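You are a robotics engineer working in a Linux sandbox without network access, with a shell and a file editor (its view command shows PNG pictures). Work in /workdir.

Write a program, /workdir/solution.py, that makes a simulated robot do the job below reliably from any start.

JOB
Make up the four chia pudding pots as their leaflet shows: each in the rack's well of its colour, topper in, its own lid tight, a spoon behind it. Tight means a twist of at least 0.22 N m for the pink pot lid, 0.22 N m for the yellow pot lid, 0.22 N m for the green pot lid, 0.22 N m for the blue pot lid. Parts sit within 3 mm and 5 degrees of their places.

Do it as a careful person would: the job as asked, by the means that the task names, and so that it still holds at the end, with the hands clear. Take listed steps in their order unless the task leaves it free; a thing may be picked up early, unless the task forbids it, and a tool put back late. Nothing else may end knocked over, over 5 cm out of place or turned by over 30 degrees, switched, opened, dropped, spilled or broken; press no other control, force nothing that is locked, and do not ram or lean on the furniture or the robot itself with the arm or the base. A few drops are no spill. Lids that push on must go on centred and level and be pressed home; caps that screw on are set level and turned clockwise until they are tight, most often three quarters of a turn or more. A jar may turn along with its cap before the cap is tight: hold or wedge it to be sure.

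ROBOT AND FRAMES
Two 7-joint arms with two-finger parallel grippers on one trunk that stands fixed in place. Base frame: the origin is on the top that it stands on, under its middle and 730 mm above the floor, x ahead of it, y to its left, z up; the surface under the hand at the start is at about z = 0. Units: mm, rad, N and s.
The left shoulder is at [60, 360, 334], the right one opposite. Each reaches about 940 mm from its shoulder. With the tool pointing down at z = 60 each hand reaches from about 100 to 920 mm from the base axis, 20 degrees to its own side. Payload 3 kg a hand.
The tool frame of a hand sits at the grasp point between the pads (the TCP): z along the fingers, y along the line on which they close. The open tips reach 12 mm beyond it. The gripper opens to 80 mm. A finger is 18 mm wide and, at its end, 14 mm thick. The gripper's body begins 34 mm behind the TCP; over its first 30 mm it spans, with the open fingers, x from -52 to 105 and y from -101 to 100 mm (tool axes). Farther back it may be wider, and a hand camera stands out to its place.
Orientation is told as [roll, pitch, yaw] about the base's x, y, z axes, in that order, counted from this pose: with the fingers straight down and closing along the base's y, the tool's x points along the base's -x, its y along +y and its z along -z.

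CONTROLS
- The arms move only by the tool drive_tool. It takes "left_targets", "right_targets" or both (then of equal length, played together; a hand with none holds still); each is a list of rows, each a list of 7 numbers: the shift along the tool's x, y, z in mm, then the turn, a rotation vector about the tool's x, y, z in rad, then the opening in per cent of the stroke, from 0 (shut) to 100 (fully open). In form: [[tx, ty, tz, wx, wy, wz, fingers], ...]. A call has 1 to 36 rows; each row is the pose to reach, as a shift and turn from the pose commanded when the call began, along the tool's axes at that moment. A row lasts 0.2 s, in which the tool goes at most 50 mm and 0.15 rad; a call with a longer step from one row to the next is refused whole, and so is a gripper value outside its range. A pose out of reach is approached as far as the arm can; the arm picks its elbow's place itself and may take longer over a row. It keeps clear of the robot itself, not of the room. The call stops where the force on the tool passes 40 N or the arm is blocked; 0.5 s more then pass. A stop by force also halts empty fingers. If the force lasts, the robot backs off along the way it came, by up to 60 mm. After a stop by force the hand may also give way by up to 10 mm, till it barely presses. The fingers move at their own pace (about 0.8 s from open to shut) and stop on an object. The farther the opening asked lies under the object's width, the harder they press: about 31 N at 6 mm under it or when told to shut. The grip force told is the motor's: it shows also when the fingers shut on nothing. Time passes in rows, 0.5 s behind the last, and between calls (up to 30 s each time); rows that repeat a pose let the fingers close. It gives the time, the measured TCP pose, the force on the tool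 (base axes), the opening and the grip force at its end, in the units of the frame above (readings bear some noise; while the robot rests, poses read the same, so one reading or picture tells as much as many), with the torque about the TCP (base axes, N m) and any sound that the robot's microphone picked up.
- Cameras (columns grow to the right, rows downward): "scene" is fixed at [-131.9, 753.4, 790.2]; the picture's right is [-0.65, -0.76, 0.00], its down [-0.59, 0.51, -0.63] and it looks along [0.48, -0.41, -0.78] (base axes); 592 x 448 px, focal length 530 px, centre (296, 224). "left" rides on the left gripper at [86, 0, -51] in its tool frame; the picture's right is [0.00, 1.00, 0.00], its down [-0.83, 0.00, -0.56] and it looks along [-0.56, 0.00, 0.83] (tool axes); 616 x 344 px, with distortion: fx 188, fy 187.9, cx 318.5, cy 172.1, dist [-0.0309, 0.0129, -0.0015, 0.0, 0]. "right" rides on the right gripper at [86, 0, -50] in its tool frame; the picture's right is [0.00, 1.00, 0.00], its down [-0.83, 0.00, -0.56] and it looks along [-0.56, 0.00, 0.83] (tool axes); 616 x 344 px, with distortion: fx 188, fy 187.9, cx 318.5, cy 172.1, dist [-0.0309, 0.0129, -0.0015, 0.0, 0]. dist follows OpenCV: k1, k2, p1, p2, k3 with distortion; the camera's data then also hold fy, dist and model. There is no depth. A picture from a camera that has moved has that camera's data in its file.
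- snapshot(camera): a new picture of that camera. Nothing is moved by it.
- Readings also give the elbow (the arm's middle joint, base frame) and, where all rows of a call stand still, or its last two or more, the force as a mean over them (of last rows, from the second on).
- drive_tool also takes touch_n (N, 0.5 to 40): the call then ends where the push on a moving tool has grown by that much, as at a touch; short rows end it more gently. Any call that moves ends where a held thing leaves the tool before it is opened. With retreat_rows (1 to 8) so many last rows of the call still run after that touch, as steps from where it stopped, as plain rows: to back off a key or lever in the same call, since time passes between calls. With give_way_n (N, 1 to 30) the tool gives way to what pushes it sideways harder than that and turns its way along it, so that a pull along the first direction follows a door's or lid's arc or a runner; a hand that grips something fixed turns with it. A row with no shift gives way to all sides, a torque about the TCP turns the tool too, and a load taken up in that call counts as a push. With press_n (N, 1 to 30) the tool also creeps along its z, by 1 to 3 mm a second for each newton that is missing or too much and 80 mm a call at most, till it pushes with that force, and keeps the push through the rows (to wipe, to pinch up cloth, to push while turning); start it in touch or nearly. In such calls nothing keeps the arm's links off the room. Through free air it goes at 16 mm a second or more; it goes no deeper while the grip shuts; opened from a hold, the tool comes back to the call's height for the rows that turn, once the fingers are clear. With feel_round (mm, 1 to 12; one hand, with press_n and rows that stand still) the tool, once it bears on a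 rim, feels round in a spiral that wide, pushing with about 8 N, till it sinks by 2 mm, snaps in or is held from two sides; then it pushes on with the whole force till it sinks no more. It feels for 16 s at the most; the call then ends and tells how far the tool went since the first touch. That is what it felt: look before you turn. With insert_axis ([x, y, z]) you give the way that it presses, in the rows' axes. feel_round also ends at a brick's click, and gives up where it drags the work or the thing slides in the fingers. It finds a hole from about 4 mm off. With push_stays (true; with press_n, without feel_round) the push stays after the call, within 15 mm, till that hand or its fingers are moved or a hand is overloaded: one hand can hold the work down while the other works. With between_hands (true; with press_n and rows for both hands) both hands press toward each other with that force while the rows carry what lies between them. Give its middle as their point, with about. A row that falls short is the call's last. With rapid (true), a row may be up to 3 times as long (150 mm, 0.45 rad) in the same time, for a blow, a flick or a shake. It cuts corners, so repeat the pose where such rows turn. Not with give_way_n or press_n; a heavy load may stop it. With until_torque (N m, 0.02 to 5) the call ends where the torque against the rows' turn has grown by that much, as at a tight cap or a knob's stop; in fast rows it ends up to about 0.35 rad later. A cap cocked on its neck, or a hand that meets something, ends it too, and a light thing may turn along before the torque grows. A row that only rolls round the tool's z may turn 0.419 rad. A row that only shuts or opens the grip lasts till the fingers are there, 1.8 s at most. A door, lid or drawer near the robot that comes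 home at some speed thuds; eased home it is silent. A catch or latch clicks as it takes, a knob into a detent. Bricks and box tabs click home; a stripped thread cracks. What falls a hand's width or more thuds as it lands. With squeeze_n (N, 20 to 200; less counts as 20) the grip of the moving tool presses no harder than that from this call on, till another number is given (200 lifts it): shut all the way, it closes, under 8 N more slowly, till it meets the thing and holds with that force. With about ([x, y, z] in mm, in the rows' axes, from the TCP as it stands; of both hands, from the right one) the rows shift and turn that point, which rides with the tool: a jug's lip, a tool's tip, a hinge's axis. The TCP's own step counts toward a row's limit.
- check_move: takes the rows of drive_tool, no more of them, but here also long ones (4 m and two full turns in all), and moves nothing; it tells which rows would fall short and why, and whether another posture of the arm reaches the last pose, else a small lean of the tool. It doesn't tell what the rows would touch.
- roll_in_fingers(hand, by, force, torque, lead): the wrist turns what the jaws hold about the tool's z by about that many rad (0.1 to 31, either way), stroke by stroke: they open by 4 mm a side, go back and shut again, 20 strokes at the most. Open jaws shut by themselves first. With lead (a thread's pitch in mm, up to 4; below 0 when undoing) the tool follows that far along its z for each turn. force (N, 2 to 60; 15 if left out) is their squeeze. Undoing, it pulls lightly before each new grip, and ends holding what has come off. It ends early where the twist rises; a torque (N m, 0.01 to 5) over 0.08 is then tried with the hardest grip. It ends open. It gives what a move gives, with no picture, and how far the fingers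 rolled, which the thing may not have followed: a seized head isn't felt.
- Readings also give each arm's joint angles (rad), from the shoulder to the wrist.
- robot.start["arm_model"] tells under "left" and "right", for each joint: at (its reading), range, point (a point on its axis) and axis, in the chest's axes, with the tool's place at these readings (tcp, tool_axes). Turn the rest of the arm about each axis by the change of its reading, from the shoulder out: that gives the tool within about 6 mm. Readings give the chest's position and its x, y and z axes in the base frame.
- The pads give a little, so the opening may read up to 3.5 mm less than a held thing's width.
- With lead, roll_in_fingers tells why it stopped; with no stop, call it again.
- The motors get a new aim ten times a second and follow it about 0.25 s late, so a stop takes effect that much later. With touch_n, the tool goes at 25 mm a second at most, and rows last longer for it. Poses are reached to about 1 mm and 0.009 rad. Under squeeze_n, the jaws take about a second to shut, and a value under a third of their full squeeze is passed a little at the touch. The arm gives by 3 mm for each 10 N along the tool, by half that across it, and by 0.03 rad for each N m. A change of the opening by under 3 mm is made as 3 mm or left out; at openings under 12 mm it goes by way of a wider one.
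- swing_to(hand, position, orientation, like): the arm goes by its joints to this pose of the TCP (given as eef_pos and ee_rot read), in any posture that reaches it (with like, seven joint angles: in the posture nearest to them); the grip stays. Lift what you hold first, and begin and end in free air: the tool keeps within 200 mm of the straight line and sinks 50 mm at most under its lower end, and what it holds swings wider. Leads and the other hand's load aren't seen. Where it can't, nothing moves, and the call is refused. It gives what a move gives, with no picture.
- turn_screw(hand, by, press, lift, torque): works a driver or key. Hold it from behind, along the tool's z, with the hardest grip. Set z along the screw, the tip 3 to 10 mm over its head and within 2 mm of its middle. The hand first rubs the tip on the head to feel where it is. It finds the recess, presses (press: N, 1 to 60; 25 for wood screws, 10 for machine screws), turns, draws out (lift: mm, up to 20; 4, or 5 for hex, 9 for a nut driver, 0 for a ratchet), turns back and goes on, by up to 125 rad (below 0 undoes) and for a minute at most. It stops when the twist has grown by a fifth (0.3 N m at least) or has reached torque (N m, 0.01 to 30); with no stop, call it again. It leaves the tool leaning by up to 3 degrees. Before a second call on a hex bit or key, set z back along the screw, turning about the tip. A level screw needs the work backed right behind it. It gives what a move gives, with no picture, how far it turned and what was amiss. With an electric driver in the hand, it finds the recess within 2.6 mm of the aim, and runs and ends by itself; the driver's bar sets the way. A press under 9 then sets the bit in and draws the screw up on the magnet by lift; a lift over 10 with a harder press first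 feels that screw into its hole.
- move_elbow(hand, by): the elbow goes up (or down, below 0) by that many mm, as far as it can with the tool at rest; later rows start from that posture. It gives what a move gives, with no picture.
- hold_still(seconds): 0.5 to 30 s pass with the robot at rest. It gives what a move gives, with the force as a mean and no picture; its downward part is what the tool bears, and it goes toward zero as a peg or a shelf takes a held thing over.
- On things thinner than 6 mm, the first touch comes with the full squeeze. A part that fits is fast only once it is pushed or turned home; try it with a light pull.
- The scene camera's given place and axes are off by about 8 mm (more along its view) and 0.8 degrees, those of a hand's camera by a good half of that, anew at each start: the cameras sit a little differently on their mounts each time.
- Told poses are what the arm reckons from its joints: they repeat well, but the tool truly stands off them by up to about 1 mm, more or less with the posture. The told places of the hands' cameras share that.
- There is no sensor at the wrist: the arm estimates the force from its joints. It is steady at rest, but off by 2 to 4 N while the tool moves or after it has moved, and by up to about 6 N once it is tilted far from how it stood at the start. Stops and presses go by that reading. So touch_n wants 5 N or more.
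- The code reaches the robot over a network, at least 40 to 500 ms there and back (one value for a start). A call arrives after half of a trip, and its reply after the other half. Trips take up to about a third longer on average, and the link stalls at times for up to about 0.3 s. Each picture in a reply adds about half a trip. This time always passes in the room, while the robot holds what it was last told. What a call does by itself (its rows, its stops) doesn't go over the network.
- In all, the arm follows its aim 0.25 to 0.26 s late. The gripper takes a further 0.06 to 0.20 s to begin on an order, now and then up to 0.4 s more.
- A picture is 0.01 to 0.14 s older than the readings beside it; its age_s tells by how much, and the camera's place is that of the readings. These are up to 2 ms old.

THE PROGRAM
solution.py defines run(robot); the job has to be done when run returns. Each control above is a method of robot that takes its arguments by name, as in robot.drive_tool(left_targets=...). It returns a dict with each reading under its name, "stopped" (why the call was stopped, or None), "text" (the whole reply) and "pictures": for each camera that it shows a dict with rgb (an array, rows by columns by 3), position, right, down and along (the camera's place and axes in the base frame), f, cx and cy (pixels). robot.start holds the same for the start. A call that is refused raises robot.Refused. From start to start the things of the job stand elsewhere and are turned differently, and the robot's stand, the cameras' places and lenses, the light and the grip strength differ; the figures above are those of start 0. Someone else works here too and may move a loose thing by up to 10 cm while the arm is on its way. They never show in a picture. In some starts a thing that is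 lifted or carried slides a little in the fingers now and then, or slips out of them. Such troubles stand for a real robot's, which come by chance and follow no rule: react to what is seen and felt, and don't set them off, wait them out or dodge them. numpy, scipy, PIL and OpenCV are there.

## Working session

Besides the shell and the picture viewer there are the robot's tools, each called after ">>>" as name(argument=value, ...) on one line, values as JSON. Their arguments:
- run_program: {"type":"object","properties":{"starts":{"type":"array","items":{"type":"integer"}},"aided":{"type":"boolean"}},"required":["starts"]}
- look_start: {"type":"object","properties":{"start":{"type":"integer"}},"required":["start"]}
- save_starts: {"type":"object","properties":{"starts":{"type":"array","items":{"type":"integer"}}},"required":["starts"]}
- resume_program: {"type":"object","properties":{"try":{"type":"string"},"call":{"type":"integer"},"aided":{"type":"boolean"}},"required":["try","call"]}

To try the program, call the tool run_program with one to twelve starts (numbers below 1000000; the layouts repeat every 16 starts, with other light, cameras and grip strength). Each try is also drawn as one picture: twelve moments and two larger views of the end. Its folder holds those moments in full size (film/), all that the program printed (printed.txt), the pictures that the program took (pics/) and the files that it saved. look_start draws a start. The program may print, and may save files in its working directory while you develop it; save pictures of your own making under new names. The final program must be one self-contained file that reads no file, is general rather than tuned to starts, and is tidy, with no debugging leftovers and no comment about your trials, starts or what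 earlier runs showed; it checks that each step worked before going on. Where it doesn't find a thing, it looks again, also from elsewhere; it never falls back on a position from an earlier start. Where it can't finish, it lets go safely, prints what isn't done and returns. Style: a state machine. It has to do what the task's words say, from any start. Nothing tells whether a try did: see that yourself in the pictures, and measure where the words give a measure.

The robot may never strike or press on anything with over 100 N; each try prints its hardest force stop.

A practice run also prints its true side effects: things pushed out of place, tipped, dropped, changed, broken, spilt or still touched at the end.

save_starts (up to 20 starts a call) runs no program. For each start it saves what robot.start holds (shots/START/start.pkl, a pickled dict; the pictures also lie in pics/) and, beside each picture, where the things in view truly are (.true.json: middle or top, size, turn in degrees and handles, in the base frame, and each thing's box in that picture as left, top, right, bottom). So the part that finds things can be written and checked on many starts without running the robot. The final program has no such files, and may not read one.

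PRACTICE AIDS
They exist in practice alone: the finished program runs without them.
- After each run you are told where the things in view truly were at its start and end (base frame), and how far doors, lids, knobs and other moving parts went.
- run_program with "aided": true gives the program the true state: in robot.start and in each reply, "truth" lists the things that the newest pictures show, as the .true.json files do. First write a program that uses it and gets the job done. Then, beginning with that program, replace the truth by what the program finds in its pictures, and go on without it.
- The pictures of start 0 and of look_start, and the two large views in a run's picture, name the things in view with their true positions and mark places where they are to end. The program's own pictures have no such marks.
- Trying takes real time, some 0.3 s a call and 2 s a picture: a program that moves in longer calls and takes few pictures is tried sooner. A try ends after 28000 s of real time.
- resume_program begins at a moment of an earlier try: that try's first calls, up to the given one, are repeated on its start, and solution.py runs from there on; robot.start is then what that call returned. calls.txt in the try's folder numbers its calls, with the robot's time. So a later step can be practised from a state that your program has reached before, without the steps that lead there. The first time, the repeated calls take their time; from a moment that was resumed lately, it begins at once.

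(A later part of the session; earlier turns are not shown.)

```bash
cd /workdir; cat src/d_shapes.py
```

```text
# ---------------------------------------------------------------------------------------------
# The things of the job. A shape's origin is the middle of its foot.
# ---------------------------------------------------------------------------------------------

COLOURS = ("pink", "yellow", "green", "blue")
TOPPING = {"pink": "strawberry", "yellow": "granola", "green": "strawberry", "blue": "granola"}

RACK_DEPTH, RACK_LENGTH, DECK_TOP, RAIL_TOP, RAIL_FRONT = 102.0, 340.0, 20.0, 40.0, 31.0
WELL_X, WELL_PITCH, WELL_RADIUS, WELL_FLOOR = -15.0, 86.0, 27.2, 5.2
HOLE_X, HOLE_RADIUS = 41.0, 4.1
POT_RADIUS, POT_HEIGHT, BAND_FOOT, BAND_TOP = 27.1, 78.0, 29.3, 51.4
TOPPER_RADIUS, TOPPER_HEIGHT, TOPPER_RIM, TOPPING_TOP = 26.0, 25.5, 25.2, 18.0
PLUG_RADIUS, PLUG_HEIGHT, TOPPING_RADIUS = 22.0, 12.7, 23.5
LID_RADIUS, LID_HEIGHT, LID_TOP_RADIUS, LID_WINDOW = 29.45, 27.5, 28.65, 21.65
THREAD_TURN, THREAD_DEPTH = rad(450), 5.0
COMB_LENGTH, COMB_FLOOR, RIDGE_X, RIDGE_TOP, RIDGE_WIDTH = 180.0, 3.5, 30.7, 20.0, 6.0
SPOON_LENGTH, HANDLE_RADIUS, BOWL_LENGTH, BOWL_WIDTH = 120.0, 3.95, 36.5, 24.0
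SPOON_PITCH, SPOON_FOOT, SPOON_REST = 46.0, -45.0, 19.5


def spokes(count):
    angles = (np.arange(count) + 0.5) * math.tau / count
    return np.stack([np.cos(angles), np.sin(angles), np.zeros(count)], -1)


def circle(centre, radius, inward, cue, count=72):
    """A level circle whose cue lies 'inside', 'outside', 'above' or 'below' it."""
    out = spokes(count)
    sides = {"inside": -out, "outside": out, "above": out * 0 + UP, "below": out * 0 - UP}
    return Edge(centre + radius * out, np.cross(UP, out), sides[inward], cue)


def segment(start, end, inward, cue, spacing=3.0):
    count = max(2, int(norm(end - start) / spacing))
    points = start + np.linspace(0.06, 0.94, count)[:, None] * (end - start)
    return Edge(points, np.tile(unit(end - start), (count, 1)), np.tile(inward, (count, 1)), cue)


def facing(edge, eye):
    """For a circle about the z axis: the cosine at which the wall under each point faces the eye."""
    sight = (eye - edge.points)[:, :2]
    out = edge.points[:, :2] / np.linalg.norm(edge.points[:, :2], axis=1, keepdims=True)
    return (sight * out).sum(1) / np.linalg.norm(sight, axis=1)


def flanks(radius, foot, top, eye, cue):
    """The two lines that bound a cylinder about the z axis, as the eye sees it."""
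    away = norm(eye[:2])
    if away < radius + 0.25 * abs(eye[2] - top):
        return []
    outs = [heading(math.atan2(eye[1], eye[0]) + side * math.acos(radius / away)) for side in (-1, 1)]
    return [segment(radius * out + foot * UP, radius * out + top * UP, -out, cue, 1.5) for out in outs]


def brim(radius, z, outward, eye, cue):
    """What the upper (outward 1) or lower (-1) edge of a cylinder about the z axis adds to its outline."""
    in_view = (eye[2] - z) * outward > 0
    ring = circle(z * UP, radius, "inside" if in_view else "below" if outward > 0 else "above", cue)
    return ring.where(facing(ring, eye) < -0.1 if in_view else facing(ring, eye) > 0.15)


def seen_through(edge, eye, centre, radius):
    """The part of an edge for which the line of sight passes through a level disc."""
    passing = edge.points + (eye - edge.points) * (centre[2] - edge.points[:, 2:]) / (eye[2] - edge.points[:, 2:])
    return edge.where(np.linalg.norm(passing - centre, axis=1) < radius)


def hollow(centre, radius, floor, top, eye, cue):
    """The outline of what can be seen of a round hollow's floor."""
    return [seen_through(circle(at_height(centre, z), radius, "inside", cue, 48), eye, at_height(centre, other),
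                         radius - 1.5) for z, other in ((top, floor), (floor, top))]


def block_outline(front, back, half_length, top, eye, cue, sides):
    """A block's outline against the table: the foot of each side in view, else its top edge."""
    edges = []
    walls = {"f": (vec(front, -half_length, 0), vec(front, half_length, 0), vec(-1, 0, 0)),
             "b": (vec(back, -half_length, 0), vec(back, half_length, 0), vec(1, 0, 0)),
             "l": (vec(front, half_length, 0), vec(back, half_length, 0), vec(0, 1, 0)),
             "r": (vec(front, -half_length, 0), vec(back, -half_length, 0), vec(0, -1, 0))}
    for start, end, out in (walls[side] for side in sides):
        beyond = (eye - start) @ out / max(eye[2], 1)
        if beyond > 0.25:
            edges.append(segment(start, end, UP, cue, 4))
        elif beyond < -0.02:
            edges.append(segment(start + top * UP, end + top * UP, -out, cue, 4))
    return edges


def hidden(points, eye, foot, radius, height):
    """Which of some points an upright cylinder hides from an eye above it."""
    start, sight = points - foot, eye - points
    nearest = -(start * sight)[:, :2].sum(1) / (sight[:, :2] ** 2).sum(1)
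    share = np.clip(nearest, np.maximum(-start[:, 2], 0) / sight[:, 2], (height - start[:, 2]) / sight[:, 2])
    return (share >= 0) & (np.linalg.norm((start + share[:, None] * sight)[:, :2], axis=1) < radius)


def from_rectangle(x, y, depth, length):
    return np.maximum(np.abs(x) - depth / 2, np.abs(y) - length / 2)


@dataclass
class Block:
    """Room that is taken, from the table up to a top: a rectangle, grown by a radius."""
    place: np.ndarray
    top: float
    radius: float = 0.0
    half: tuple = (0.0, 0.0)
    yaw: float = 0.0

    def distance(self, points):
        c, s = math.cos(self.yaw), math.sin(self.yaw)
        x, y = points[..., 0] - self.place[0], points[..., 1] - self.place[1]
        x, y = np.abs(c * x + s * y) - self.half[0], np.abs(c * y - s * x) - self.half[1]
        beside = np.hypot(np.maximum(x, 0), np.maximum(y, 0)) + np.minimum(np.maximum(x, y), 0) - self.radius
        above = points[..., 2] - self.top
        return np.hypot(np.maximum(beside, 0), np.maximum(above, 0)) + np.minimum(np.maximum(beside, above), 0)


class Shape:
    """A thing with a pose.

    outline(eye) gives its edges as seen from a point in its own frame. template(x, y) gives, for
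    the coarse search over its turns, (cue, height, distance outside the area that shows the cue at
    that height). Twins are the turns that the template does not tell apart.
    """
    turns, twins, radius = (0.0,), (0.0,), 0.0
    spread, least_support = vec(4, 4, 0, 0, 0, 0), 0.4

    def __init__(self, name):
        self.name, self.place, self.axes = name, np.zeros(3), np.eye(3)

    @property
    def yaw(self):
        return yaw_of(self.axes)

    def point(self, local):
        return self.place + local @ self.axes.T

    def take(self, fit):
        self.place, self.axes = fit.place, fit.axes

    def matches(self, pictures, fit):
        """Whether what has this shape's outline in a fitted pose is also of its kind."""
        return True


class Patch(Shape):
    """A round patch of one colour, whatever it belongs to."""

    def template(self, x, y):
        return [(self.name, 0.0, (np.hypot(x, y) - LID_RADIUS) / 6)]


class Part(Shape):
    """A thing to be put in place.

    It reads a width between the pads and is held with the fingertips so far over its foot. On the
    way down its foot is guided from the height of entry on, and comes to rest at that of its seat.
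    Where it lies astray, any way up, it shows by its patches and is taken at a hold on its axis.
    From a small tilt it settles on its foot by itself.
    """
    height = width = tips = entry = seat = 0.0
    tolerance, rests, holds, settles = 5.0, (0,), (20.0, 25.0), rad(28)
    play, leeway = vec(3, 1.5, 3, 0, 0.04, 0), vec(2, 2, 4, 0.03, 0.03, 0)

    def __init__(self, name, kind):
        super().__init__(name)
        self.kind, self.patches, self.moves, self.astray = kind, [kind], 0, False

    @property
    def middle(self):
        return self.point(self.height / 2 * UP)

    @property
    def upside_down(self):
        return tilt_of(self.axes) > rad(120)

    def extent(self, tilt):
        """How far it reaches above and below its middle when it is tilted."""
        return self.height / 2 * abs(math.cos(tilt)) + self.radius * abs(math.sin(tilt))

    def resting(self, spot, tilt, yaw):
        """Its pose when it rests over a spot, tilted toward a yaw."""
        axes = rot_z(yaw) @ rot_y(tilt)
        return spot + self.extent(tilt) * UP - self.height / 2 * axes[:, 2], axes

    def rest_on(self, seat):
        self.astray = seat.tilt > self.settles
        self.place, self.axes = self.resting(seat.place, seat.tilt * self.astray, seat.yaw or 0)

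    def body(self):
        """Points on its surface, in its own frame."""
        return np.vstack([self.radius * spokes(20) + z * UP for z in np.linspace(0, self.height, 4)])

    def blocks(self):
        tilt = tilt_of(self.axes)
        corner = self.radius * abs(math.cos(tilt))
        return [Block(self.middle, self.middle[2] + self.extent(tilt), corner,
                      (self.height / 2 * math.sin(tilt), self.radius - corner), yaw_of(self.axes, 2))]

    def is_at(self, fit):
        return fit is not None and norm(fit.place - self.place) < 5 and fit.tilt < rad(5)


class Pot(Part):
    radius, height, width = POT_RADIUS, POT_HEIGHT, 53.5
    tips, entry, seat, tolerance = 50.0, DECK_TOP, 6.0, 9.0
    holds, settles = (60.0, 39.0), rad(10)

    def outline(self, eye):
        cue = "rose" if self.kind == "pink" else self.kind  # the pudding's brown bleeds into the pink band
        arcs = [circle(z * UP, POT_RADIUS, side, cue, 96) for z, side in ((BAND_FOOT, "above"), (BAND_TOP, "below"))]
        sides = flanks(POT_RADIUS, BAND_FOOT, BAND_TOP, eye, cue) if self.astray else []
        return [arc.where(facing(arc, eye) > 0.25) for arc in arcs] + sides

    def matches(self, pictures, fit):
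        """The end with the pudding is rosier than the empty neck, where each stands out from the rest."""
        if not self.astray or fit.tilt < rad(30):
            return True
        ring, leads = (POT_RADIUS - 6) * spokes(48), [0.0]
        for picture in pictures:
            eye = (picture.eye - fit.place) @ fit.axes - POT_HEIGHT / 2 * UP
            near = ring @ unit(at_height(eye, 0)) * np.sign(eye[2])
            ends = ring[near > 16] + 5.5 * UP, ring[near < -16] + (POT_HEIGHT - 5.5) * UP
            pudding, neck = (picture.sample(picture.chroma(), fit.place + end @ fit.axes.T) @ (1, 0.6) for end in ends)
            if len(pudding) and len(neck) and abs(unit(eye)[2]) < 0.75:
                leads.append(np.median(pudding) - np.median(neck))
        return sum(leads) >= 0

    def template(self, x, y):
        outside = np.hypot(x, y) - POT_RADIUS
        return [(self.kind, BAND_FOOT, outside), (self.kind, BAND_TOP, -outside)]


class Topper(Part):
    radius, height, width = TOPPER_RADIUS, TOPPER_HEIGHT, 50.5
    tips, entry, seat = 14.0, 84.0, 71.3

    def __init__(self, name, kind):
        super().__init__(name, kind)
        self.patches = ["grey", "red" if kind == "strawberry" else "brown"]

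    def shows_topping(self, eye):
        return eye[2] - TOPPING_TOP > 0.5 * norm(eye[:2])

    def outline(self, eye):
        if not self.astray:
            return [circle(TOPPER_HEIGHT * UP, TOPPER_RIM, "inside", "ridge")]
        edges = [brim(TOPPER_RADIUS, TOPPER_HEIGHT, 1, eye, "white"), brim(PLUG_RADIUS, 0, -1, eye, "white"),
                 *flanks(TOPPER_RADIUS, PLUG_HEIGHT, TOPPER_HEIGHT, eye, "white")]
        if self.shows_topping(eye):
            edges += hollow(0 * UP, TOPPING_RADIUS, TOPPING_TOP, TOPPER_HEIGHT, eye, self.patches[1])
        return edges

    def matches(self, pictures, fit):
        """It shows its topping, or else its white wall."""
        points = fit.place + (np.vstack([5 * spokes(12), 10 * spokes(12)]) + TOPPING_TOP * UP) @ fit.axes.T
        from_above = [p for p in pictures if not self.astray or self.shows_topping((p.eye - fit.place) @ fit.axes)]
        cue = self.patches[bool(from_above)]
        shown = np.concatenate([p.sample(p.shade(cue), points) for p in from_above or pictures])
        return len(shown) > 0 and shown.mean() > 0.5

    def template(self, x, y):
        return [(cue, TOPPER_HEIGHT, np.abs(np.hypot(x, y) - TOPPER_RIM) - 2) for cue in ("light", "grey")]


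class Lid(Part):
    radius, height, width = LID_RADIUS, LID_HEIGHT, 58.4
    tips, entry, seat, tolerance = 6.0, 97.0, 77.0, 4.0

    def outline(self, eye):
        window = circle(LID_HEIGHT * UP, LID_WINDOW, "outside", self.kind, 48)
        if eye[2] - LID_HEIGHT < 0.2 * norm(eye[:2]):
            window = seen_through(window, eye, 0 * UP, LID_RADIUS - 4)
        return [brim(LID_RADIUS, 0, -1, eye, self.kind), brim(LID_TOP_RADIUS, LID_HEIGHT, 1, eye, self.kind),
                window, *flanks(LID_RADIUS, 0, LID_HEIGHT - 2, eye, self.kind)]

    def matches(self, pictures, fit):
        """It fits no better the other way up."""
        if self.astray or fit.place[2] > 1:
            return True
        flipped = fit_shape(self.outline, pictures, fit.place + LID_HEIGHT * UP, rot_y(math.pi), self.spread)
        return fit.count > 1.04 * flipped.count

    def template(self, x, y):
        r = np.hypot(x, y)
        return [(self.kind, 0.0, r - LID_RADIUS), (self.kind, LID_HEIGHT, r - LID_TOP_RADIUS),
                (self.kind, LID_HEIGHT, LID_WINDOW - r)]


class Spoon(Part):
    """Its z runs from the handle's end to the bowl, and its hollow faces its -x. In the rail it has no slot."""
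    radius, height, width = BOWL_WIDTH / 2, SPOON_LENGTH, 6.9
    entry, seat, tolerance, rests = RAIL_TOP, 29.0, 4.0, (0, 8, 16, 24)
    spread, play = vec(2, 2, 0, 0, 0, 0), vec(0.2, 1.5, 2, 0.02, 0, 0)
    leeway, least_support = vec(2, 2, 4, 0.06, 0.06, 0), 0.55

    def __init__(self, slot):
        super().__init__("spoon", "spoon")
        self.slot = slot

    def stand(self, foot, axes):
        self.slot, self.place, self.axes = None, foot, rot_z(yaw_of(axes))

    def outline(self, eye):
        bowl = spokes(40)
        out = np.stack([0 * bowl[:, 0], bowl[:, 1], bowl[:, 0]], -1)
        size = vec(0, BOWL_WIDTH, BOWL_LENGTH) / 2
        rim = Edge((SPOON_LENGTH - size[2]) * UP + out * size, np.cross(vec(1, 0, 0), out) * size / 15, -out, "any")
        end = circle(0 * UP, HANDLE_RADIUS - 1, "above", "any", 48)
        edges = [*flanks(HANDLE_RADIUS, -3, SPOON_LENGTH - BOWL_LENGTH - 4, eye, "any"), rim.where(bowl[:, 0] > -0.8),
                 end.where(facing(end, eye) * np.sign(eye[2]) > 0.6)]
        return [edge.where(edge.points[:, 2] >= (RAIL_TOP - Pot.seat) * (self.slot is None)) for edge in edges]

    def body(self):
        return np.array([(0, y, z) for z in np.linspace(0, SPOON_LENGTH, 13) for y in (-4, 4)])

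    def blocks(self):
        return [Block(point, point[2] + 4, self.radius if z > SPOON_LENGTH - BOWL_LENGTH else HANDLE_RADIUS)
                for z in np.linspace(4, SPOON_LENGTH - 8, 8) for point in [self.point(z * UP)]]


class Rack(Shape):
    """Its x points from the wells to the spoons' rail, its y to the pink end."""
    turns = np.radians(np.arange(-30, 31, 3))
    spread = vec(8, 8, 0, 0, 0, 0.03)

    def __init__(self):
        super().__init__("rack")
        self.stacks, self.spoons = ({colour: [] for colour in COLOURS} for _ in range(2))

    @staticmethod
    def well(colour):
        return vec(WELL_X, WELL_PITCH * (1.5 - COLOURS.index(colour)), WELL_FLOOR)

    def filling(self, shape, colour):
        """What is in the well, from the pot upward, or in the hole into which a kind of part goes."""
        return (self.spoons if shape is Spoon else self.stacks)[colour]

    def inside(self, colours=COLOURS):
        return [part for colour in colours for part in self.stacks[colour] + self.spoons[colour]]

    def hole(self, colour):
        return vec(HOLE_X, self.well(colour)[1], RAIL_TOP)

    def seat(self, part, colour):
        """Where a part's foot comes to rest, in the rack's frame."""
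        return at_height(self.hole(colour) if isinstance(part, Spoon) else self.well(colour), part.seat)

    def take(self, fit):
        turn = fit.axes @ self.axes.T
        self.place, self.axes = at_height(fit.place, 0), fit.axes
        for colour in COLOURS:
            for part in self.inside([colour]):
                part.place, part.axes = at_height(self.point(self.seat(part, colour)), part.place[2]), turn @ part.axes

    def outline_round(self, focus, radius):
        """The outline function of a part of the rack only."""
        def outline(eye):
            return [edge.where(np.linalg.norm((edge.points - focus)[:, :2], axis=1) < radius)
                    for edge in self.outline(eye)]
        return outline

    def outline(self, eye):
        edges = block_outline(-RACK_DEPTH / 2, RAIL_FRONT, RACK_LENGTH / 2, DECK_TOP, eye, "white", "flr")
        edges += block_outline(RAIL_FRONT, RACK_DEPTH / 2, RACK_LENGTH / 2, RAIL_TOP, eye, "white", "blr")
        edges += [circle(self.hole(colour), HOLE_RADIUS, "outside", "white", 16) for colour in COLOURS]
        for colour in (c for c in COLOURS if not self.stacks[c]):
            edges += hollow(self.well(colour), WELL_RADIUS, WELL_FLOOR, DECK_TOP, eye, colour)
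        for colour, parts in self.stacks.items():
            for part in parts[:2 if len(parts) == 2 else 1]:
                seat = self.seat(part, colour)
                edges += [edge.moved(seat) for edge in part.outline(eye - seat)]
        for colour, part in ((colour, part) for colour in COLOURS for part in self.stacks[colour]):
            body = self.seat(part, colour) - THREAD_DEPTH * UP, part.radius - 1.5, part.height + THREAD_DEPTH
            edges = [edge.where(~hidden(edge.points, eye, *body)) for edge in edges]
        return edges

    def template(self, x, y):
        parts = [("grey", DECK_TOP, from_rectangle(x, y, RACK_DEPTH, RACK_LENGTH))]
        for colour in COLOURS:
            z = WELL_FLOOR + BAND_FOOT if self.stacks[colour] else (WELL_FLOOR + DECK_TOP) / 2
            parts.append((colour, z, np.hypot(x - WELL_X, y - self.well(colour)[1]) - WELL_RADIUS + 2))
        return parts

    def blocks(self):
        rail = (RACK_DEPTH / 2 - RAIL_FRONT) / 2
        return [Block(self.place, DECK_TOP, 0, (RACK_DEPTH / 2, RACK_LENGTH / 2), self.yaw),
                Block(self.point(vec(RAIL_FRONT + rail, 0, 0)), RAIL_TOP, 0, (rail, RACK_LENGTH / 2), self.yaw)]


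class Comb(Shape):
    """The spoons lie across its two ridges, their bowls toward its x."""
    turns = np.radians(np.arange(-45, 46, 3))
    spread = vec(6, 6, 0, 0, 0, 0.05)

    def __init__(self):
        super().__init__("spoon comb")
        self.spoons = [Spoon(slot) for slot in range(4)]

    def take(self, fit):
        super().take(fit)
        for spoon in self.spoons:
            spoon.place = self.point(vec(SPOON_FOOT, SPOON_PITCH * (1.5 - spoon.slot), SPOON_REST))
            spoon.axes = self.axes @ rot_y(math.pi / 2)

    @staticmethod
    def from_handles(y):
        return np.abs(np.abs(np.abs(y) - SPOON_PITCH) - SPOON_PITCH / 2) - HANDLE_RADIUS

    def outline(self, eye):
        edges = block_outline(RIDGE_WIDTH - RIDGE_X, RIDGE_X - RIDGE_WIDTH, COMB_LENGTH / 2, COMB_FLOOR, eye, "slate", "lr")
        for middle in (-RIDGE_X, RIDGE_X):
            for side in (-1, 1):
                x = middle + side * RIDGE_WIDTH / 2
                edge = segment(vec(x, -COMB_LENGTH / 2, RIDGE_TOP), vec(x, COMB_LENGTH / 2, RIDGE_TOP), vec(-side, 0, 0), "white")
                edges.append(edge.where(self.from_handles(edge.points[:, 1]) > 5))
        return edges

    def template(self, x, y):
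        return [("slate", RIDGE_TOP / 2, from_rectangle(x, y, 2 * RIDGE_X + RIDGE_WIDTH, COMB_LENGTH)),
                ("brown", SPOON_REST, np.where(np.abs(x) < RIDGE_X, self.from_handles(y), np.inf))]

    def blocks(self):
        return [Block(self.point(vec(side * RIDGE_X, 0, 0)), RIDGE_TOP, 0,
                      (RIDGE_WIDTH / 2, COMB_LENGTH / 2), self.yaw) for side in (-1, 1)]
```

```bash
cd /workdir; cat src/b_arm.py; cat src/a_geom.py
```

```text
# ---------------------------------------------------------------------------------------------
# Arms
# ---------------------------------------------------------------------------------------------

UPPER_ARM, FOREARM, FOREARM_BEND = 326.6, 392.8, 0.2116
WRIST_TO_TCP, WRIST_OFFSET = 207.0, 88.0
WRIST_NEAREST, WRIST_FARTHEST, ELBOW_ROOM, MOST_INTRUSION = 209.0, 705.0, 340.0, 140.0
ROLL_RANGE = (-3.45, 1.9)
HOME_BEARING, HOME_JOINTS = rad(60), [-1.05, -0.8, 0.0, 2.6, 0.0, 1.35, 0.0]
ROW_SHIFT, ROW_TURN, ROWS_PER_CALL = 40.0, 0.13, 36
FULL_OPENING, TOUCH, STIFFNESS = 80.0, 7.0, 2.6

# A finger in two parts, as corners (outward from the pad's face, along the tool's z).
FINGER_PARTS = (((0, 13), (15, 13), (0, -10), (15, -10)), ((3, -8), (16, -6), (28, -21), (28, -37), (12, -37)))


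def straight(start, end, shift=ROW_SHIFT):
    """The poses, a row apart, that lead from one (point, axes) pose to another."""
    (p0, a0), (p1, a1) = start, end
    w = turn_between(a0, a1)
    n = max(1, math.ceil(norm(p1 - p0) / shift), math.ceil(norm(w) / ROW_TURN))
    return [(p0 + (p1 - p0) * k / n, a0 @ rot_vec(w * k / n)) for k in range(1, n + 1)]


class Arm:
    """One arm: its last readings, what it can reach, and its moves."""

    def __init__(self, robot, side):
        self.robot, self.side = robot, side
        self.readings = robot.start
        self.shoulder = vec(*robot.start["chest position"]) + robot.start["arm_model"][side]["point"][0]
        self.outward = 1 if side == "left" else -1
        self.home = at_height(self.shoulder + 320 * heading(self.outward * HOME_BEARING), 400)
        self.opening = self.width
        self.camera = Camera(self)

    def read(self, name):
        return np.array(self.readings[f"{self.side}_{name}"], float)

    @property
    def place(self):
        return self.read("eef_pos")

    @property
    def axes(self):
        return Rotation.from_euler("xyz", self.read("ee_rot")).as_matrix() @ FINGERS_DOWN

    @property
    def pose(self):
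        return self.place, self.axes

    @property
    def width(self):
        return float(self.read("grip_width"))

    @property
    def force(self):
        return self.read("ft_force")

    def bearing(self, point):
        return math.atan2(point[1] - self.shoulder[1], point[0] - self.shoulder[0])

    def radius(self, point):
        return norm(point[:2] - self.shoulder[:2])

    def swivel(self, point, yaw):
        """The yaw relative to the arm's bearing, on the turn that the last joint can make."""
        middle = self.outward * sum(ROLL_RANGE) / 2
        return middle + wrap(yaw - self.bearing(point) - middle)

    def margin(self, point, axes):
        """How far inside the reach a pose lies with the elbow up, in mm; below 0 it is outside."""
        along = axes[:, 2]
        flange = point - WRIST_TO_TCP * along - self.shoulder
        forearm = unit(at_height(flange, 0))
        forward = along[2] * forearm - (along @ forearm) * UP
        for _ in range(4):
            offset = unit(forearm - (forearm @ along) * along)
            offset *= math.copysign(1, -offset @ forward)
            wrist = flange - WRIST_OFFSET * offset
            span = norm(wrist)
            cosine = (FOREARM ** 2 + span ** 2 - UPPER_ARM ** 2) / (2 * FOREARM * span)
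            dip = math.acos(max(-1, min(cosine, 1))) - FOREARM_BEND - math.asin(wrist[2] / span)
            forearm = math.cos(dip) * unit(at_height(wrist, 0)) - math.sin(dip) * UP
        roll = self.outward * math.atan2(-offset @ axes[:, 1], -offset @ axes[:, 0])
        middle, half = sum(ROLL_RANGE) / 2, (ROLL_RANGE[1] - ROLL_RANGE[0]) / 2
        bend = math.atan2(forearm @ offset, forearm @ along)
        return min(span - WRIST_NEAREST, WRIST_FARTHEST - span, MOST_INTRUSION - self.intrusion(point, axes),
                   100 * (half - abs(wrap(roll - middle))), 100 * (bend + 0.4), 100 * (2.95 - bend))

    def intrusion(self, point, axes):
        """How far the wrist is inside the room that is best left to the other arm's shoulder."""
        wrist = point - WRIST_TO_TCP * axes[:, 2]
        return max(0.0, ELBOW_ROOM - norm((wrist - self.shoulder * (1, -1, 1))[:2]))

    def within_reach(self, point, axes):
        """The point, moved along its radius toward the middle of the reach as far as needed."""
        step = heading(self.bearing(point)) * math.copysign(6, 500 - self.radius(point))
        tries = [point + k * step for k in range(40)]
        return next((moved for moved in tries if self.margin(moved, axes) > 4), point)

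    def arc(self, start, point, yaw, lean, height, lane):
        """Poses that lead from a pose up to a height, round the shoulder, and down to a point.

        With a lane the hand goes to that x first, and keeps to it while it crosses and turns.
        """
        place, (yaw0, lean0) = start[0], yaw_and_lean(start[1])
        swivel0 = self.swivel(place, yaw0)
        if norm(place - self.place) < 1:
            roll = self.outward * self.read("joint angles")[6]
            swivel0 = roll + wrap(swivel0 - roll)
        first = vec(self.bearing(place), self.radius(place), max(height, place[2]), swivel0, lean0)
        last = vec(self.bearing(point), self.radius(point), max(height, point[2]), self.swivel(point, yaw), lean)
        level = []
        for share in np.linspace(0, 1, 41):
            bearing, radius, z, swivel, tilt = first + (last - first) * (ramp(share, 0.5, 0.6) if lane else share)
            axes = attitude(bearing + swivel, tilt)
            passed = at_height(self.shoulder + radius * heading(bearing), z)
            if lane:
                passed[0] += (lane - passed[0]) * min(1.0, 5 * share, 5 * (1 - share))
            level.append((self.within_reach(passed, axes), axes))
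        across = level[:1]
        for pose, following in zip(level[1:], level[2:] + [None]):
            if following is None or len(straight(across[-1], following)) > 1:
                across += straight(across[-1], pose)
        return straight(start, level[0]), across[1:], straight(level[-1], (point, attitude(yaw, lean)))

    def rows(self, poses):
        """Poses as rows, whose turns run on smoothly beyond half a turn."""
        place, axes = self.pose
        percent = float(np.clip(100 * self.opening / FULL_OPENING, 0, 100))
        rows, last = [], np.zeros(3)
        for point, turned in poses:
            turn = turn_between(axes, turned)
            last = min((turn + k * math.tau * unit(turn) for k in (0, -1, 1)), key=lambda w: norm(w - last))
            rows.append([*map(float, axes.T @ (point - place)), *map(float, last), percent])
        return {f"{self.side}_targets": rows}

    def can_follow(self, before, way, after):
        some = way[::-math.ceil(len(way) / (ROWS_PER_CALL - len(before) - len(after)))][::-1]
        return "fall short" not in self.robot.check_move(**self.rows([*before, *some, *after]))["text"]

    def send(self, poses, **options):
        self.readings = self.robot.drive_tool(**self.rows(poses), **options)
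        return self.readings["stopped"]

    def follow(self, poses, **options):
        """Go through (point, axes) poses. Gives the reason if the arm was stopped on the way."""
        left = poses[:1] + [row for pair in zip(poses, poses[1:]) for row in straight(*pair)] + poses[-1:]
        while left:
            rows = straight(self.pose, left[0]) + left[1:]
            rows, left = rows[:ROWS_PER_CALL], rows[ROWS_PER_CALL:]
            stopped = self.send(rows, **options)
            if not stopped and not self.is_at(*rows[-1], 6, 0.08):
                stopped = self.send(straight(self.pose, rows[-1]) + rows[-1:], **options)
            if stopped:
                return stopped
            if not self.is_at(*rows[-1], 6, 0.08):
                raise Trouble(f"the {self.side} arm cannot go on")
        return None

    def is_at(self, point, axes, shift, turn):
        return norm((self.place - point) * (1, 1, 0.5)) < shift and norm(turn_between(self.axes, axes)) < turn

    def move(self, poses):
        stopped = self.follow(poses)
        if stopped:
            raise Trouble(f"the {self.side} arm was stopped on its way ({stopped})")

    def move_to(self, point, axes=None):
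        self.move([(point, self.axes if axes is None else axes)])

    def settle_at(self, point, axes, shift=0.5):
        for _ in range(3):
            if not self.is_at(point, axes, shift, 0.016 * shift):
                self.move_to(point, axes)

    def feel_to(self, point, axes, touch=TOUCH):
        """Go gently toward a point. Tells whether something was met on the way."""
        return bool(self.follow(straight(self.pose, (point, axes), 4.5), touch_n=touch))

    def is_barred(self, point, axes, touch=TOUCH):
        """Feel toward a point. Tells whether something is in the way: one touch may be the joints' friction."""
        for _ in range(3):
            last = self.place
            if not self.feel_to(point, axes, touch) or norm(self.place - point) < 2.5:
                return False
        return norm(self.place - last) < 2 or self.feel_to(point, axes, touch)

    def stay(self, rows, **options):
        return self.send([self.pose] * rows, **options)

    def pressing(self, push):
        """The options of a call in which the tool presses straight down."""
        return {"press_n": push, "insert_axis": [float(value) for value in self.axes.T @ -UP]}

    def ease_off(self):
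        """Take back the way by which the arm has given under a downward push."""
        if self.force[2] > 4:
            self.send([(self.place + (self.force[2] - 2) / STIFFNESS * UP, self.axes)] * 2)

    def spin(self, angle, **options):
        """Turn about the vertical through the TCP. Gives the reason if the turn was stopped."""
        place, axes = self.pose
        count = math.ceil(abs(angle) / ROW_TURN)
        return self.send([(place, rot_z(angle * k / count) @ axes) for k in range(1, count + 1)], **options)

    def travel(self, way):
        """Follow a route, and bring the elbow back up if it has wandered to the side."""
        self.move(way)
        if abs(self.read("joint angles")[2]) > 0.3:
            self.readings = self.robot.move_elbow(hand=self.side, by=300)

    def swing_home(self):
        """Rise and go by the joints to the parking place, into a posture with the elbow up."""
        self.move_to(self.within_reach(at_height(self.place, max(self.place[2], 300)), self.axes))
        self.readings = self.robot.swing_to(hand=self.side, position=self.home.tolist(), like=HOME_JOINTS,
                                            orientation=[0.0, 0.0, self.bearing(self.home)])

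    def set_opening(self, opening):
        self.opening = opening
        self.stay(2)

    def close_on(self, width, name):
        self.set_opening(0)
        if abs(self.width - width) > 3:
            raise Trouble(f"the fingers closed to {self.width:.0f} mm instead of on the {name}")



"""Make up four chia pudding pots: pots into the rack, toppers in, lids tight, spoons behind.

Units are mm, rad and N, in the robot's base frame. A hand's orientation is given as a yaw about
the vertical and a lean about its closing axis (above 0 the fingers point to the camera's side).
"""
import copy
import math
from dataclasses import dataclass, replace
from enum import Enum, auto
from functools import lru_cache
from itertools import islice, product

import cv2
import numpy as np
from scipy import ndimage
from scipy.spatial import Delaunay
from scipy.spatial.transform import Rotation

rad = math.radians
UP = np.array([0.0, 0.0, 1.0])
FINGERS_DOWN = np.diag([-1.0, 1.0, -1.0])


class Trouble(Exception):
    """A step did not work; the text says how."""


# ---------------------------------------------------------------------------------------------
# Geometry
# ---------------------------------------------------------------------------------------------

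def vec(*values):
    return np.array(values, float)


def at_height(point, z):
    return vec(point[0], point[1], z)


def norm(v):
    return math.sqrt(v @ v)


def unit(v):
    return v / max(norm(v), 1e-9)


def wrap(angle):
    return (angle + math.pi) % math.tau - math.pi


def ramp(value, middle, width):
    return np.clip((value - middle) / width + 0.5, 0, 1)


def heading(angle):
    return vec(math.cos(angle), math.sin(angle), 0.0)


def rot_z(a):
    c, s = math.cos(a), math.sin(a)
    return np.array([[c, -s, 0], [s, c, 0], [0, 0, 1]])


def rot_y(a):
    c, s = math.cos(a), math.sin(a)
    return np.array([[c, 0, s], [0, 1, 0], [-s, 0, c]])


def rot_vec(w):
    return Rotation.from_rotvec(w).as_matrix()


def turn_between(a, b):
    """The rotation vector, in the axes of a, that turns orientation a into b."""
    return Rotation.from_matrix(a.T @ b).as_rotvec()


def attitude(yaw, lean=0.0):
    return rot_z(yaw) @ rot_y(lean) @ FINGERS_DOWN


def yaw_of(axes, axis=0):
    return math.atan2(axes[1, axis], axes[0, axis])


def tilt_of(axes):
    return math.acos(max(-1, min(axes[2, 2], 1)))


def yaw_and_lean(axes):
    yaw = math.atan2(-axes[0, 1], axes[1, 1])
    return yaw, math.atan2(-axes[:, 2] @ heading(yaw), -axes[2, 2])
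```

```bash
cd /workdir; cat src/e_room.py
```

```text
# ---------------------------------------------------------------------------------------------
# The room, and poses of the hand in it
# ---------------------------------------------------------------------------------------------

VOXEL, VOXEL_ORIGIN, VOXEL_COUNTS = 10.0, vec(-100, -700, 5), (95, 160, 40)
CLUTTER_TOP, OVERHANGS_FROM = 310.0, 650.0
YAWS = np.radians(np.arange(0, 360, 10))
LEANS = np.radians([0, 8, 16, 24, 32, 40, 48, 55])
HEIGHTS = (130, 160, 190, 220, 250, 295, 340)
LANES = (None, 400, 330, 480)
LIFT, HOVER, ABOVE = 30.0, 65.0, 45.0
FULL_POT_TOP, AMPLE, EASY = 100.0, 14.0, 25.0
STEADY_LEAN = rad(50)  # beyond this a round part tends to swing in the fingers
SPOON_LEAN, SPOON_GRIP = rad(36), 59.0
TURNING_LEANS, STRAY_LEANS = LEANS[:5], sorted([*LEANS, *np.radians([-12, -24, -35])], key=abs)
MOST_LEAN, SHALLOW, PALM, TABLE_GAP = rad(70), 8.0, -33.0, 1.0


def box_points(*spans):
    """Points on the faces of a box, given by its spans along x, y and z."""
    ticks = [np.linspace(low, high, math.ceil((high - low) / 13) + 1) for low, high in spans]
    grid = np.stack(np.meshgrid(*ticks, indexing="ij"), -1)
    on_face = np.ones(grid.shape[:3], bool)
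    on_face[1:-1, 1:-1, 1:-1] = False
    return grid[on_face]


HAND_BODY = np.vstack([box_points((-20, 20), (-101, 101), (-108, -35)), box_points((-26, 26), (-60, 60), (-108, -64)),
                       box_points((-52, -30), (-17, 17), (-82, -46)), box_points((20, 75), (-12, 12), (-100, -72)),
                       box_points((75, 113), (-15, 15), (-83, -50)),
                       *(46 * spokes(16) + z * UP for z in range(-240, -114, 25))])
FINGER = np.array([(x, y, z) for x in (-10, 0, 10) for joint in FINGER_PARTS for y, z in joint + ((22, -14),)])


@lru_cache
def hand_points(opening):
    finger = FINGER + (0, opening / 2, 0)
    return np.vstack([HAND_BODY, finger, finger * (1, -1, 1)])


def tip_drop(lean):
    """How far the lowest corner of a fingertip lies under the TCP."""
    return 12 * math.cos(lean) + 9 * abs(math.sin(lean))


@dataclass
class Seat:
    """Where a part is to rest, how high over that it is brought, what it is put onto, and which way it is to lie."""
    place: np.ndarray
    rise: float = LIFT
    near: tuple = ()
    tilt: float = 0.0
    yaw: float = None


class Room:
    """What stands on the table: the robot's own bases, the things of the job, and other clutter."""

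    def __init__(self, arms):
        self.rack, self.comb, self.parts, self.barred = Rack(), Comb(), [], []
        self.kit = [*(Lid(f"{colour} lid", colour) for colour in COLOURS),
                    *(Pot(f"{colour} pot", colour) for colour in COLOURS),
                    *(Topper(f"{TOPPING[colour]} topper", TOPPING[colour]) for colour in COLOURS)]
        self.bases = [Block(np.zeros(3), 1000, 60)]
        for arm in arms:
            self.bases += [Block(at_height(arm.shoulder, 0), top, radius) for top, radius in ((155, 86), (400, 60))]
        self.clutter = VOXEL_ORIGIN[2] + VOXEL * np.indices(VOXEL_COUNTS)[2] - CLUTTER_TOP

    def blocks(self, ignore=()):
        shapes = (shape for shape in (self.rack, self.comb, *self.parts) if shape not in ignore)
        return self.bases + [block for shape in shapes for block in shape.blocks()]

    def seat_for(self, part, colour):
        near = self.rack.filling(type(part), colour)
        return Seat(self.rack.point(self.rack.seat(part, colour)), part.entry - part.seat + ABOVE, near)

    def later(self, part=None):
        """The room with four full pots in the rack, and without the parts that go in before a given one."""
        room = copy.copy(self)
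        room.bases = self.bases + [Block(self.rack.point(self.rack.well(c)), FULL_POT_TOP, LID_RADIUS) for c in COLOURS]
        gone = {Pot: Pot, Topper: (Pot, Topper), Lid: Part}.get(type(part), ())
        room.parts = [other for other in self.parts if not isinstance(other, gone)]
        return room

    def bare_spots(self, arms):
        """Places on the table, between things that stand on it and so not beyond its edge, the roomiest first."""
        known = np.array([thing.place[:2] for thing in (self.rack, self.comb, *self.parts, *self.bases)])
        spots = np.array(list(product(*(np.arange(low, high, 30) for low, high in zip(known.min(0), known.max(0))), [1])))
        spots = spots[Delaunay(known).find_simplex(spots[:, :2]) >= 0]
        room = [block.distance(spots) for block in self.blocks()] + [self.from_clutter(spots)]
        room += [np.linalg.norm((spots - arm.shoulder)[:, :2], axis=1) - 200 for arm in arms]
        room = np.min(room, axis=0)
        chosen = []
        for k in np.argsort(-room):
            if room[k] > LID_RADIUS + 15 and all(norm(spots[k] - other) > 50 for other in chosen):
                chosen.append(at_height(spots[k], 0))
        return chosen[:16]

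    def carve(self, pictures):
        """Take as clutter the room that no picture sees through to the bare table.

        Over a bare spot all is taken to be free, except by the wall, from which things may jut out.
        """
        voxels = VOXEL_ORIGIN + VOXEL * np.moveaxis(np.indices(VOXEL_COUNTS), 0, -1)
        low = voxels[:, :, :int(CLUTTER_TOP / VOXEL)]
        free = np.zeros(low.shape[:3], bool)
        for picture in pictures:
            for part in self.parts:
                picture.hide(part.point(part.body()))
            table = cv2.erode(picture.shade("brown") * picture.clear, np.ones((3, 3)))
            free |= look_up(table, picture.project(low)) > 0.5
        taken = np.zeros(VOXEL_COUNTS, bool)
        taken[:, :, :low.shape[2]] = np.logical_and.accumulate(~free, axis=2) | (~free & (low[..., 0] > OVERHANGS_FROM))
        taken[:, :, low.shape[2]:] = voxels[:, :, low.shape[2]:, 0] > OVERHANGS_FROM
        for block in self.blocks():
            taken[block.distance(voxels[:, :, 0]) < 25] = False
        outside, inside = ndimage.distance_transform_edt(~taken), ndimage.distance_transform_edt(taken)
        self.clutter = VOXEL * np.where(taken, 0.5 - inside, outside - 0.5)

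    def from_clutter(self, points):
        cells = np.moveaxis((points - VOXEL_ORIGIN) / VOXEL, -1, 0)
        return ndimage.map_coordinates(self.clutter, cells, order=1, mode="nearest")

    def clearance(self, points, ignore=()):
        """The least distance from some points to what is known to stand about, if it is under the ample one."""
        points = points.reshape(-1, 3)
        points = points[np.argsort(points[:, 2])]
        least, lows, highs = min(AMPLE, points[0, 2] + 8), np.minimum.accumulate(points), np.maximum.accumulate(points)
        for block in self.blocks(ignore):
            count = np.searchsorted(points[:, 2], block.top + AMPLE)
            reach = block.radius + math.hypot(*block.half) + AMPLE
            if count and all(lows[count - 1, k] - reach < block.place[k] < highs[count - 1, k] + reach for k in (0, 1)):
                least = min(least, block.distance(points[:count]).min())
        return least

    def cost(self, arm, places, axes, opening, ignore=(), least_margin=2):
        """How awkward it is for a hand to pass through some places in one orientation."""
        margin = math.inf
        for place in places:
            margin = min(margin, arm.margin(place, axes))
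            if margin < least_margin:
                return math.inf
        cloud = np.array(places)[:, None] + hand_points(opening) @ axes.T
        free = self.clearance(cloud, ignore)
        if free < 1.5 or cloud[..., 2].min() < TABLE_GAP:
            return math.inf
        crowding = np.maximum(18 - self.from_clutter(cloud), 0)
        return (0.2 * max(0.0, 30 - margin) + 0.25 * (AMPLE - free) ** 2
                + 0.5 * crowding.max() + 2 * math.sqrt(crowding.sum() / 12) + 0.3 * arm.intrusion(places[0], axes))

    def route(self, arm, start, point, yaw, lean, load, lane):
        """The least height at which a hand and its load pass all in their way (or infinity), and the poses.

        Where the route begins or ends close to clutter, it only has to draw away from it.
        """
        body = hand_points(arm.opening)[::2]
        if load is not None:
            body = np.vstack([body, load.points()])
        things = [block for block in self.blocks([load and load.part]) if block.top < HEIGHTS[-1]]
        ends = np.array([place + body @ axes.T for place, axes in (start, (point, attitude(yaw, lean)))])
        room_at_ends = self.from_clutter(ends) - 2

        def passes(place, axes):
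            cloud = place + body @ axes.T
            wanted = (room_at_ends + 0.2 * np.linalg.norm((cloud - ends)[..., :2], axis=-1)).min(0)
            return ((self.from_clutter(cloud) > np.minimum(wanted, 12)).all()
                    and all(block.distance(cloud).min() > 20 for block in things))

        for height in HEIGHTS:
            up, across, down = arm.arc(start, point, yaw, lean, height, lane)
            if all(passes(*pose) for pose in across):
                return height, up + across + down
        return math.inf, up + across + down

    def way_to(self, arm, point, yaw, lean, load=None, before=(), after=()):
        """A route that the arm can follow between some poses before and after it, or None. Loads go low."""
        routes = [self.route(arm, before[-1] if before else arm.pose, point, yaw, lean, load, lane) for lane in LANES]
        routes.sort(key=lambda route: route[0] if load else route[0] == math.inf)
        return next((way for _, way in routes if arm.can_follow(before, way, after)), None)


@dataclass
class Load:
    """A part in a hand: its pose in the tool's axes, and its tilt toward the hand's yaw when it is put down."""
    part: Part
    place: np.ndarray
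    axes: np.ndarray
    tilt: float

    @property
    def lean(self):
        """The hand's lean at which the part can be put down."""
        return wrap(math.atan2(self.axes[0, 2], -self.axes[2, 2]) + self.tilt)

    def points(self):
        return self.place + self.part.body() @ self.axes.T

    def tool_pose(self, spot, yaw):
        axes = attitude(yaw, self.lean)
        return self.part.resting(spot, self.tilt, yaw)[0] - axes @ self.place, axes

    def can_be_let_go(self):
        """Whether it keeps off the palm, and points away to be handed over or meets the table before the hand."""
        point, axes = self.tool_pose(0 * UP, 0)
        lowest = point[2] + (hand_points(FULL_OPENING) @ axes[2]).min()
        suits = self.axes[2, 2] > 0.9 if self.part.upside_down else abs(self.lean) < MOST_LEAN and lowest > TABLE_GAP
        return suits and self.points()[:, 2].min() > PALM


@dataclass
class Grip:
    """A way to take a part. One that does not stand is taken at a hold on its axis, or a little over it."""
    cost: float
    arm: Arm
    part: Part
    yaw: float
    lean: float
    hold: float = None
    raised: float = 0.0
    tilt: float = 0.0

    @property
    def axes(self):
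        return attitude(self.yaw, self.lean)

    @property
    def opening(self):
        return min(self.part.width + 19, FULL_OPENING)

    def places(self):
        """The TCP's places on the way in: where it hovers, over the part, and round it."""
        point = self.part.point((self.hold or self.part.tips + tip_drop(self.lean)) * UP) + self.raised * UP
        return [point + LIFT * UP - HOVER * self.axes[:, 2], point + LIFT * UP, point]

    def load(self, pose=None):
        """The part as it lies in the hand, which is in the planned pose unless another is given."""
        tool_place, tool_axes = pose or (self.places()[-1], self.axes)
        place, axes = self.part.place, self.part.axes
        if self.part.astray:
            axes = rot_z(self.yaw) @ rot_y(math.atan2(axes[:, 2] @ heading(self.yaw), axes[2, 2]))
            place = self.part.point(self.hold * UP) - self.hold * axes[:, 2]
        return Load(self.part, tool_axes.T @ (place - tool_place), tool_axes.T @ axes, self.tilt)

    def lookout(self):
        """Where the hand waits to look: a leaning camera sees a standing pot's band only from the side."""
        aside = 90 if isinstance(self.part, Pot) and not self.hold and self.lean > 0 else 0
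        return self.places()[0] + aside * self.axes[:, 1]

    def likeness(self, point, axes):
        """From 0 to 1, how nearly the hand takes up the room that it does in another pose."""
        apart = 1 - np.abs((self.axes * axes).sum(0)[1:])
        return math.exp(-6 * apart.sum() - (norm(self.places()[-1] - point) / 40) ** 2)


def seat_yaws(room, arm, load, seat):
    """The costs of the yaws at which a load can be lowered to a seat, least first."""
    options = []
    for yaw in YAWS if seat.yaw is None else [seat.yaw + math.pi * (load.tilt < 0)]:
        point, axes = load.tool_pose(seat.place, yaw)
        places = [point + up * UP for up in (0, 20, seat.rise)]
        cost = room.cost(arm, places, axes, load.part.width + 12, [load.part, *seat.near])
        options.append((cost + abs(arm.swivel(point, yaw)), yaw))
    return sorted(option for option in options if option[0] < math.inf)


def leans_for(part):
    return [SPOON_LEAN] if isinstance(part, Spoon) else STRAY_LEANS if part.astray else LEANS


def ways_to_hold(arm, part, lean, tilt):
    """The grips at one lean that suit a part and let the hand put it down at a tilt."""
    if isinstance(part, Spoon):
        return [Grip(0, arm, part, yaw_of(part.axes, 2), lean, SPOON_GRIP, 1.2)]
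    if not part.astray:
        return [Grip(0, arm, part, yaw, lean) for yaw in YAWS]
    grips, slant = [], tilt_of(part.axes)
    holds = [part.height - hold if part.upside_down else hold for hold in part.holds]
    raises = [0.0, SHALLOW] if math.sin(slant) > 0.7 else [0.0]
    for turn, hold, raised, last_tilt in product(YAWS, holds, raises, {tilt, -tilt}):
        skew = abs(math.sin(slant) * math.sin(turn))
        if skew < 0.2:
            cost = 60 * skew + 3 * raised + 6 * holds.index(hold)
            grips.append(Grip(cost, arm, part, yaw_of(part.axes, 2) + turn, lean, hold, raised, last_tilt))
    return [grip for grip in grips if grip.load().can_be_let_go()]


def takes_for(room, arm, part, lean, tilt=0.0):
    """The grips at one lean by which a hand can take a part, best first."""
    grips, ignore = ways_to_hold(arm, part, lean, tilt), [part, room.comb] if isinstance(part, Spoon) else [part]
    for grip in grips:
        grip.cost += 20 * abs(lean) + 10 * (lean > STEADY_LEAN) + abs(arm.swivel(part.place, grip.yaw))
        grip.cost += room.cost(arm, [grip.lookout(), *grip.places()], grip.axes, grip.opening, ignore)
        grip.cost += 40 * sum(grip.likeness(*pose) for pose in room.barred)
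    return sorted((grip for grip in grips if grip.cost < math.inf), key=lambda grip: grip.cost)


def grips_for(room, arms, part, seat):
    """The grips by which a part can be taken and then put on a seat, if there is one, best first."""
    grips = []
    for lean, arm in product(leans_for(part), arms):
        if len(grips) > 3 and 20 * abs(lean) > grips[3].cost:
            break
        seats, takes = [(0, None)], takes_for(room, arm, part, lean, seat.tilt if seat else 0.0)
        for grip in takes[:5] if part.astray else takes[:12:3]:
            if seat and (part.astray or grip is takes[0]):
                seats = seat_yaws(room, arm, grip.load(), seat)
            grips += [replace(grip, cost=grip.cost + cost) for cost, _ in seats[:1]]
        grips.sort(key=lambda grip: grip.cost)
    return grips


def effort(room, arms, part, tilt=0.0):
    """The cost of the best grip for a part, counting all easy grips alike."""
    least = math.inf
    for lean, arm in product(leans_for(part), arms):
        if least > EASY:
            least = min([least] + [grip.cost for grip in takes_for(room, arm, part, lean, tilt)])
    return max(least, EASY)


def hemmed_in(room, arms, part):
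    """Whether a part will be awkward to take when its turn comes, and more so than it is now."""
    then = effort(room.later(part), arms, part)
    return then > EASY and then > effort(room, arms, part) + 4


def spots_for(room, arms, part):
    """Seats on the bare table from which a part will be easy to take when its turn comes."""
    later, moved = room.later(part), copy.copy(part)
    for spot in room.later().bare_spots(arms):
        moved.rest_on(Seat(spot))
        if effort(later, arms, moved) <= EASY:
            yield Seat(spot)


def carrying_costs(room, arms, part, seats):
    """For some seats of one tilt, the least costs at which a part is brought there."""
    takes = [grip for lean, arm in product(leans_for(part), arms)
             for grip in takes_for(room, arm, part, lean, seats[0].tilt)[:4]] if seats else []
    for seat in seats:
        least = math.inf
        for grip in sorted(takes, key=lambda grip: grip.cost):
            if grip.cost < least - 5:
                least = min([least] + [grip.cost + cost for cost, _ in seat_yaws(room, grip.arm, grip.load(), seat)])
        if least < math.inf:
            yield least, seat


def ways_to_stand(room, arms, stray):
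    """Seats with their costs: where a part that lies on its side is stood up, or is laid to be stood up next."""
    rest, moved = copy.copy(room), copy.copy(stray)
    rest.parts = [part for part in room.parts if part is not stray]
    stands = list(islice(spots_for(rest, arms, stray), 8))
    ways = [(cost + 15 * (tilt > 0), seat) for tilt in (0.0, stray.settles)
            for cost, seat in carrying_costs(room, arms, stray, [replace(seat, tilt=tilt) for seat in stands])]
    if all(cost > 3 * EASY for cost, _ in ways):
        beds = [Seat(spot, tilt=math.pi / 2, yaw=yaw) for spot, yaw in product(rest.bare_spots(arms), YAWS[::3])]
        for cost, bed in carrying_costs(room, arms, stray, beds):
            moved.rest_on(bed)
            change = norm(moved.middle - stray.middle) + 80 * norm(moved.axes[:, 2] - stray.axes[:, 2])
            if change > 40 and rest.clearance(moved.point(moved.body())) > 5:
                ways.append((cost + effort(rest, arms, moved, moved.settles) + 40, bed))
    return [way for way in ways if way[0] < math.inf]


def remedies(room, arms, stray):
    """Moves, as (cost, part, seat), that help a part to stand again. Without a seat it goes to the other hand."""
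    ways = [(effort(room, arms, stray), None)] if stray.upside_down else ways_to_stand(room, arms, stray)
    moves = [(cost, stray, seat) for cost, seat in ways]
    for part in room.parts:
        gap = stray.blocks()[0].distance(part.place + UP) - part.radius
        if gap < 25 and not (part.astray or isinstance(part, Spoon) or part in room.rack.inside()):
            seats = list(islice(spots_for(room, arms, part), 3))
            moves += [(cost + gap + 120, part, seat) for cost, seat in carrying_costs(room, arms, part, seats)]
    return sorted(moves, key=lambda move: move[0])


@dataclass
class Sweep:
    """The yaws, from first to last, through which a hand can turn about a point's vertical."""
    cost: float
    arm: Arm
    lean: float
    first: float
    last: float

    @property
    def span(self):
        return abs(self.first - self.last)

    def point(self, tips):
        return tips + tip_drop(self.lean) * UP

    def poses(self, tips):
        return [(self.point(tips), attitude(yaw, self.lean)) for yaw in np.linspace(self.first, self.last, 9)]


def sweeps_for(room, arms, tips, opening, ignore, leans):
    """The free clockwise sweeps of fingers whose tips are at a place, and parts of those."""
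    sweeps = []
    for lean, arm in ((lean, arm) for lean in leans for arm in arms):
        yaws = arm.bearing(tips) + arm.outward * np.arange(*ROLL_RANGE, rad(5))
        places = [tips + (tip_drop(lean) + up) * UP for up in (0, 20, ABOVE)]
        costs = np.array([room.cost(arm, places, attitude(yaw, lean), opening, ignore, 6) for yaw in yaws])
        for run in ndimage.find_objects(ndimage.label(costs < 45)[0]):
            low, high = yaws[run].min(), yaws[run].max()
            sweeps += [Sweep(costs[run].mean(), arm, lean, high - (high - low) * early, low + (high - low) * late)
                       for early, late in ((0, 0), (0.15, 0.15), (0.5, 0), (0, 0.5), (0.35, 0.35))]
    return [sweep for sweep in sweeps if sweep.span > rad(25)]
```

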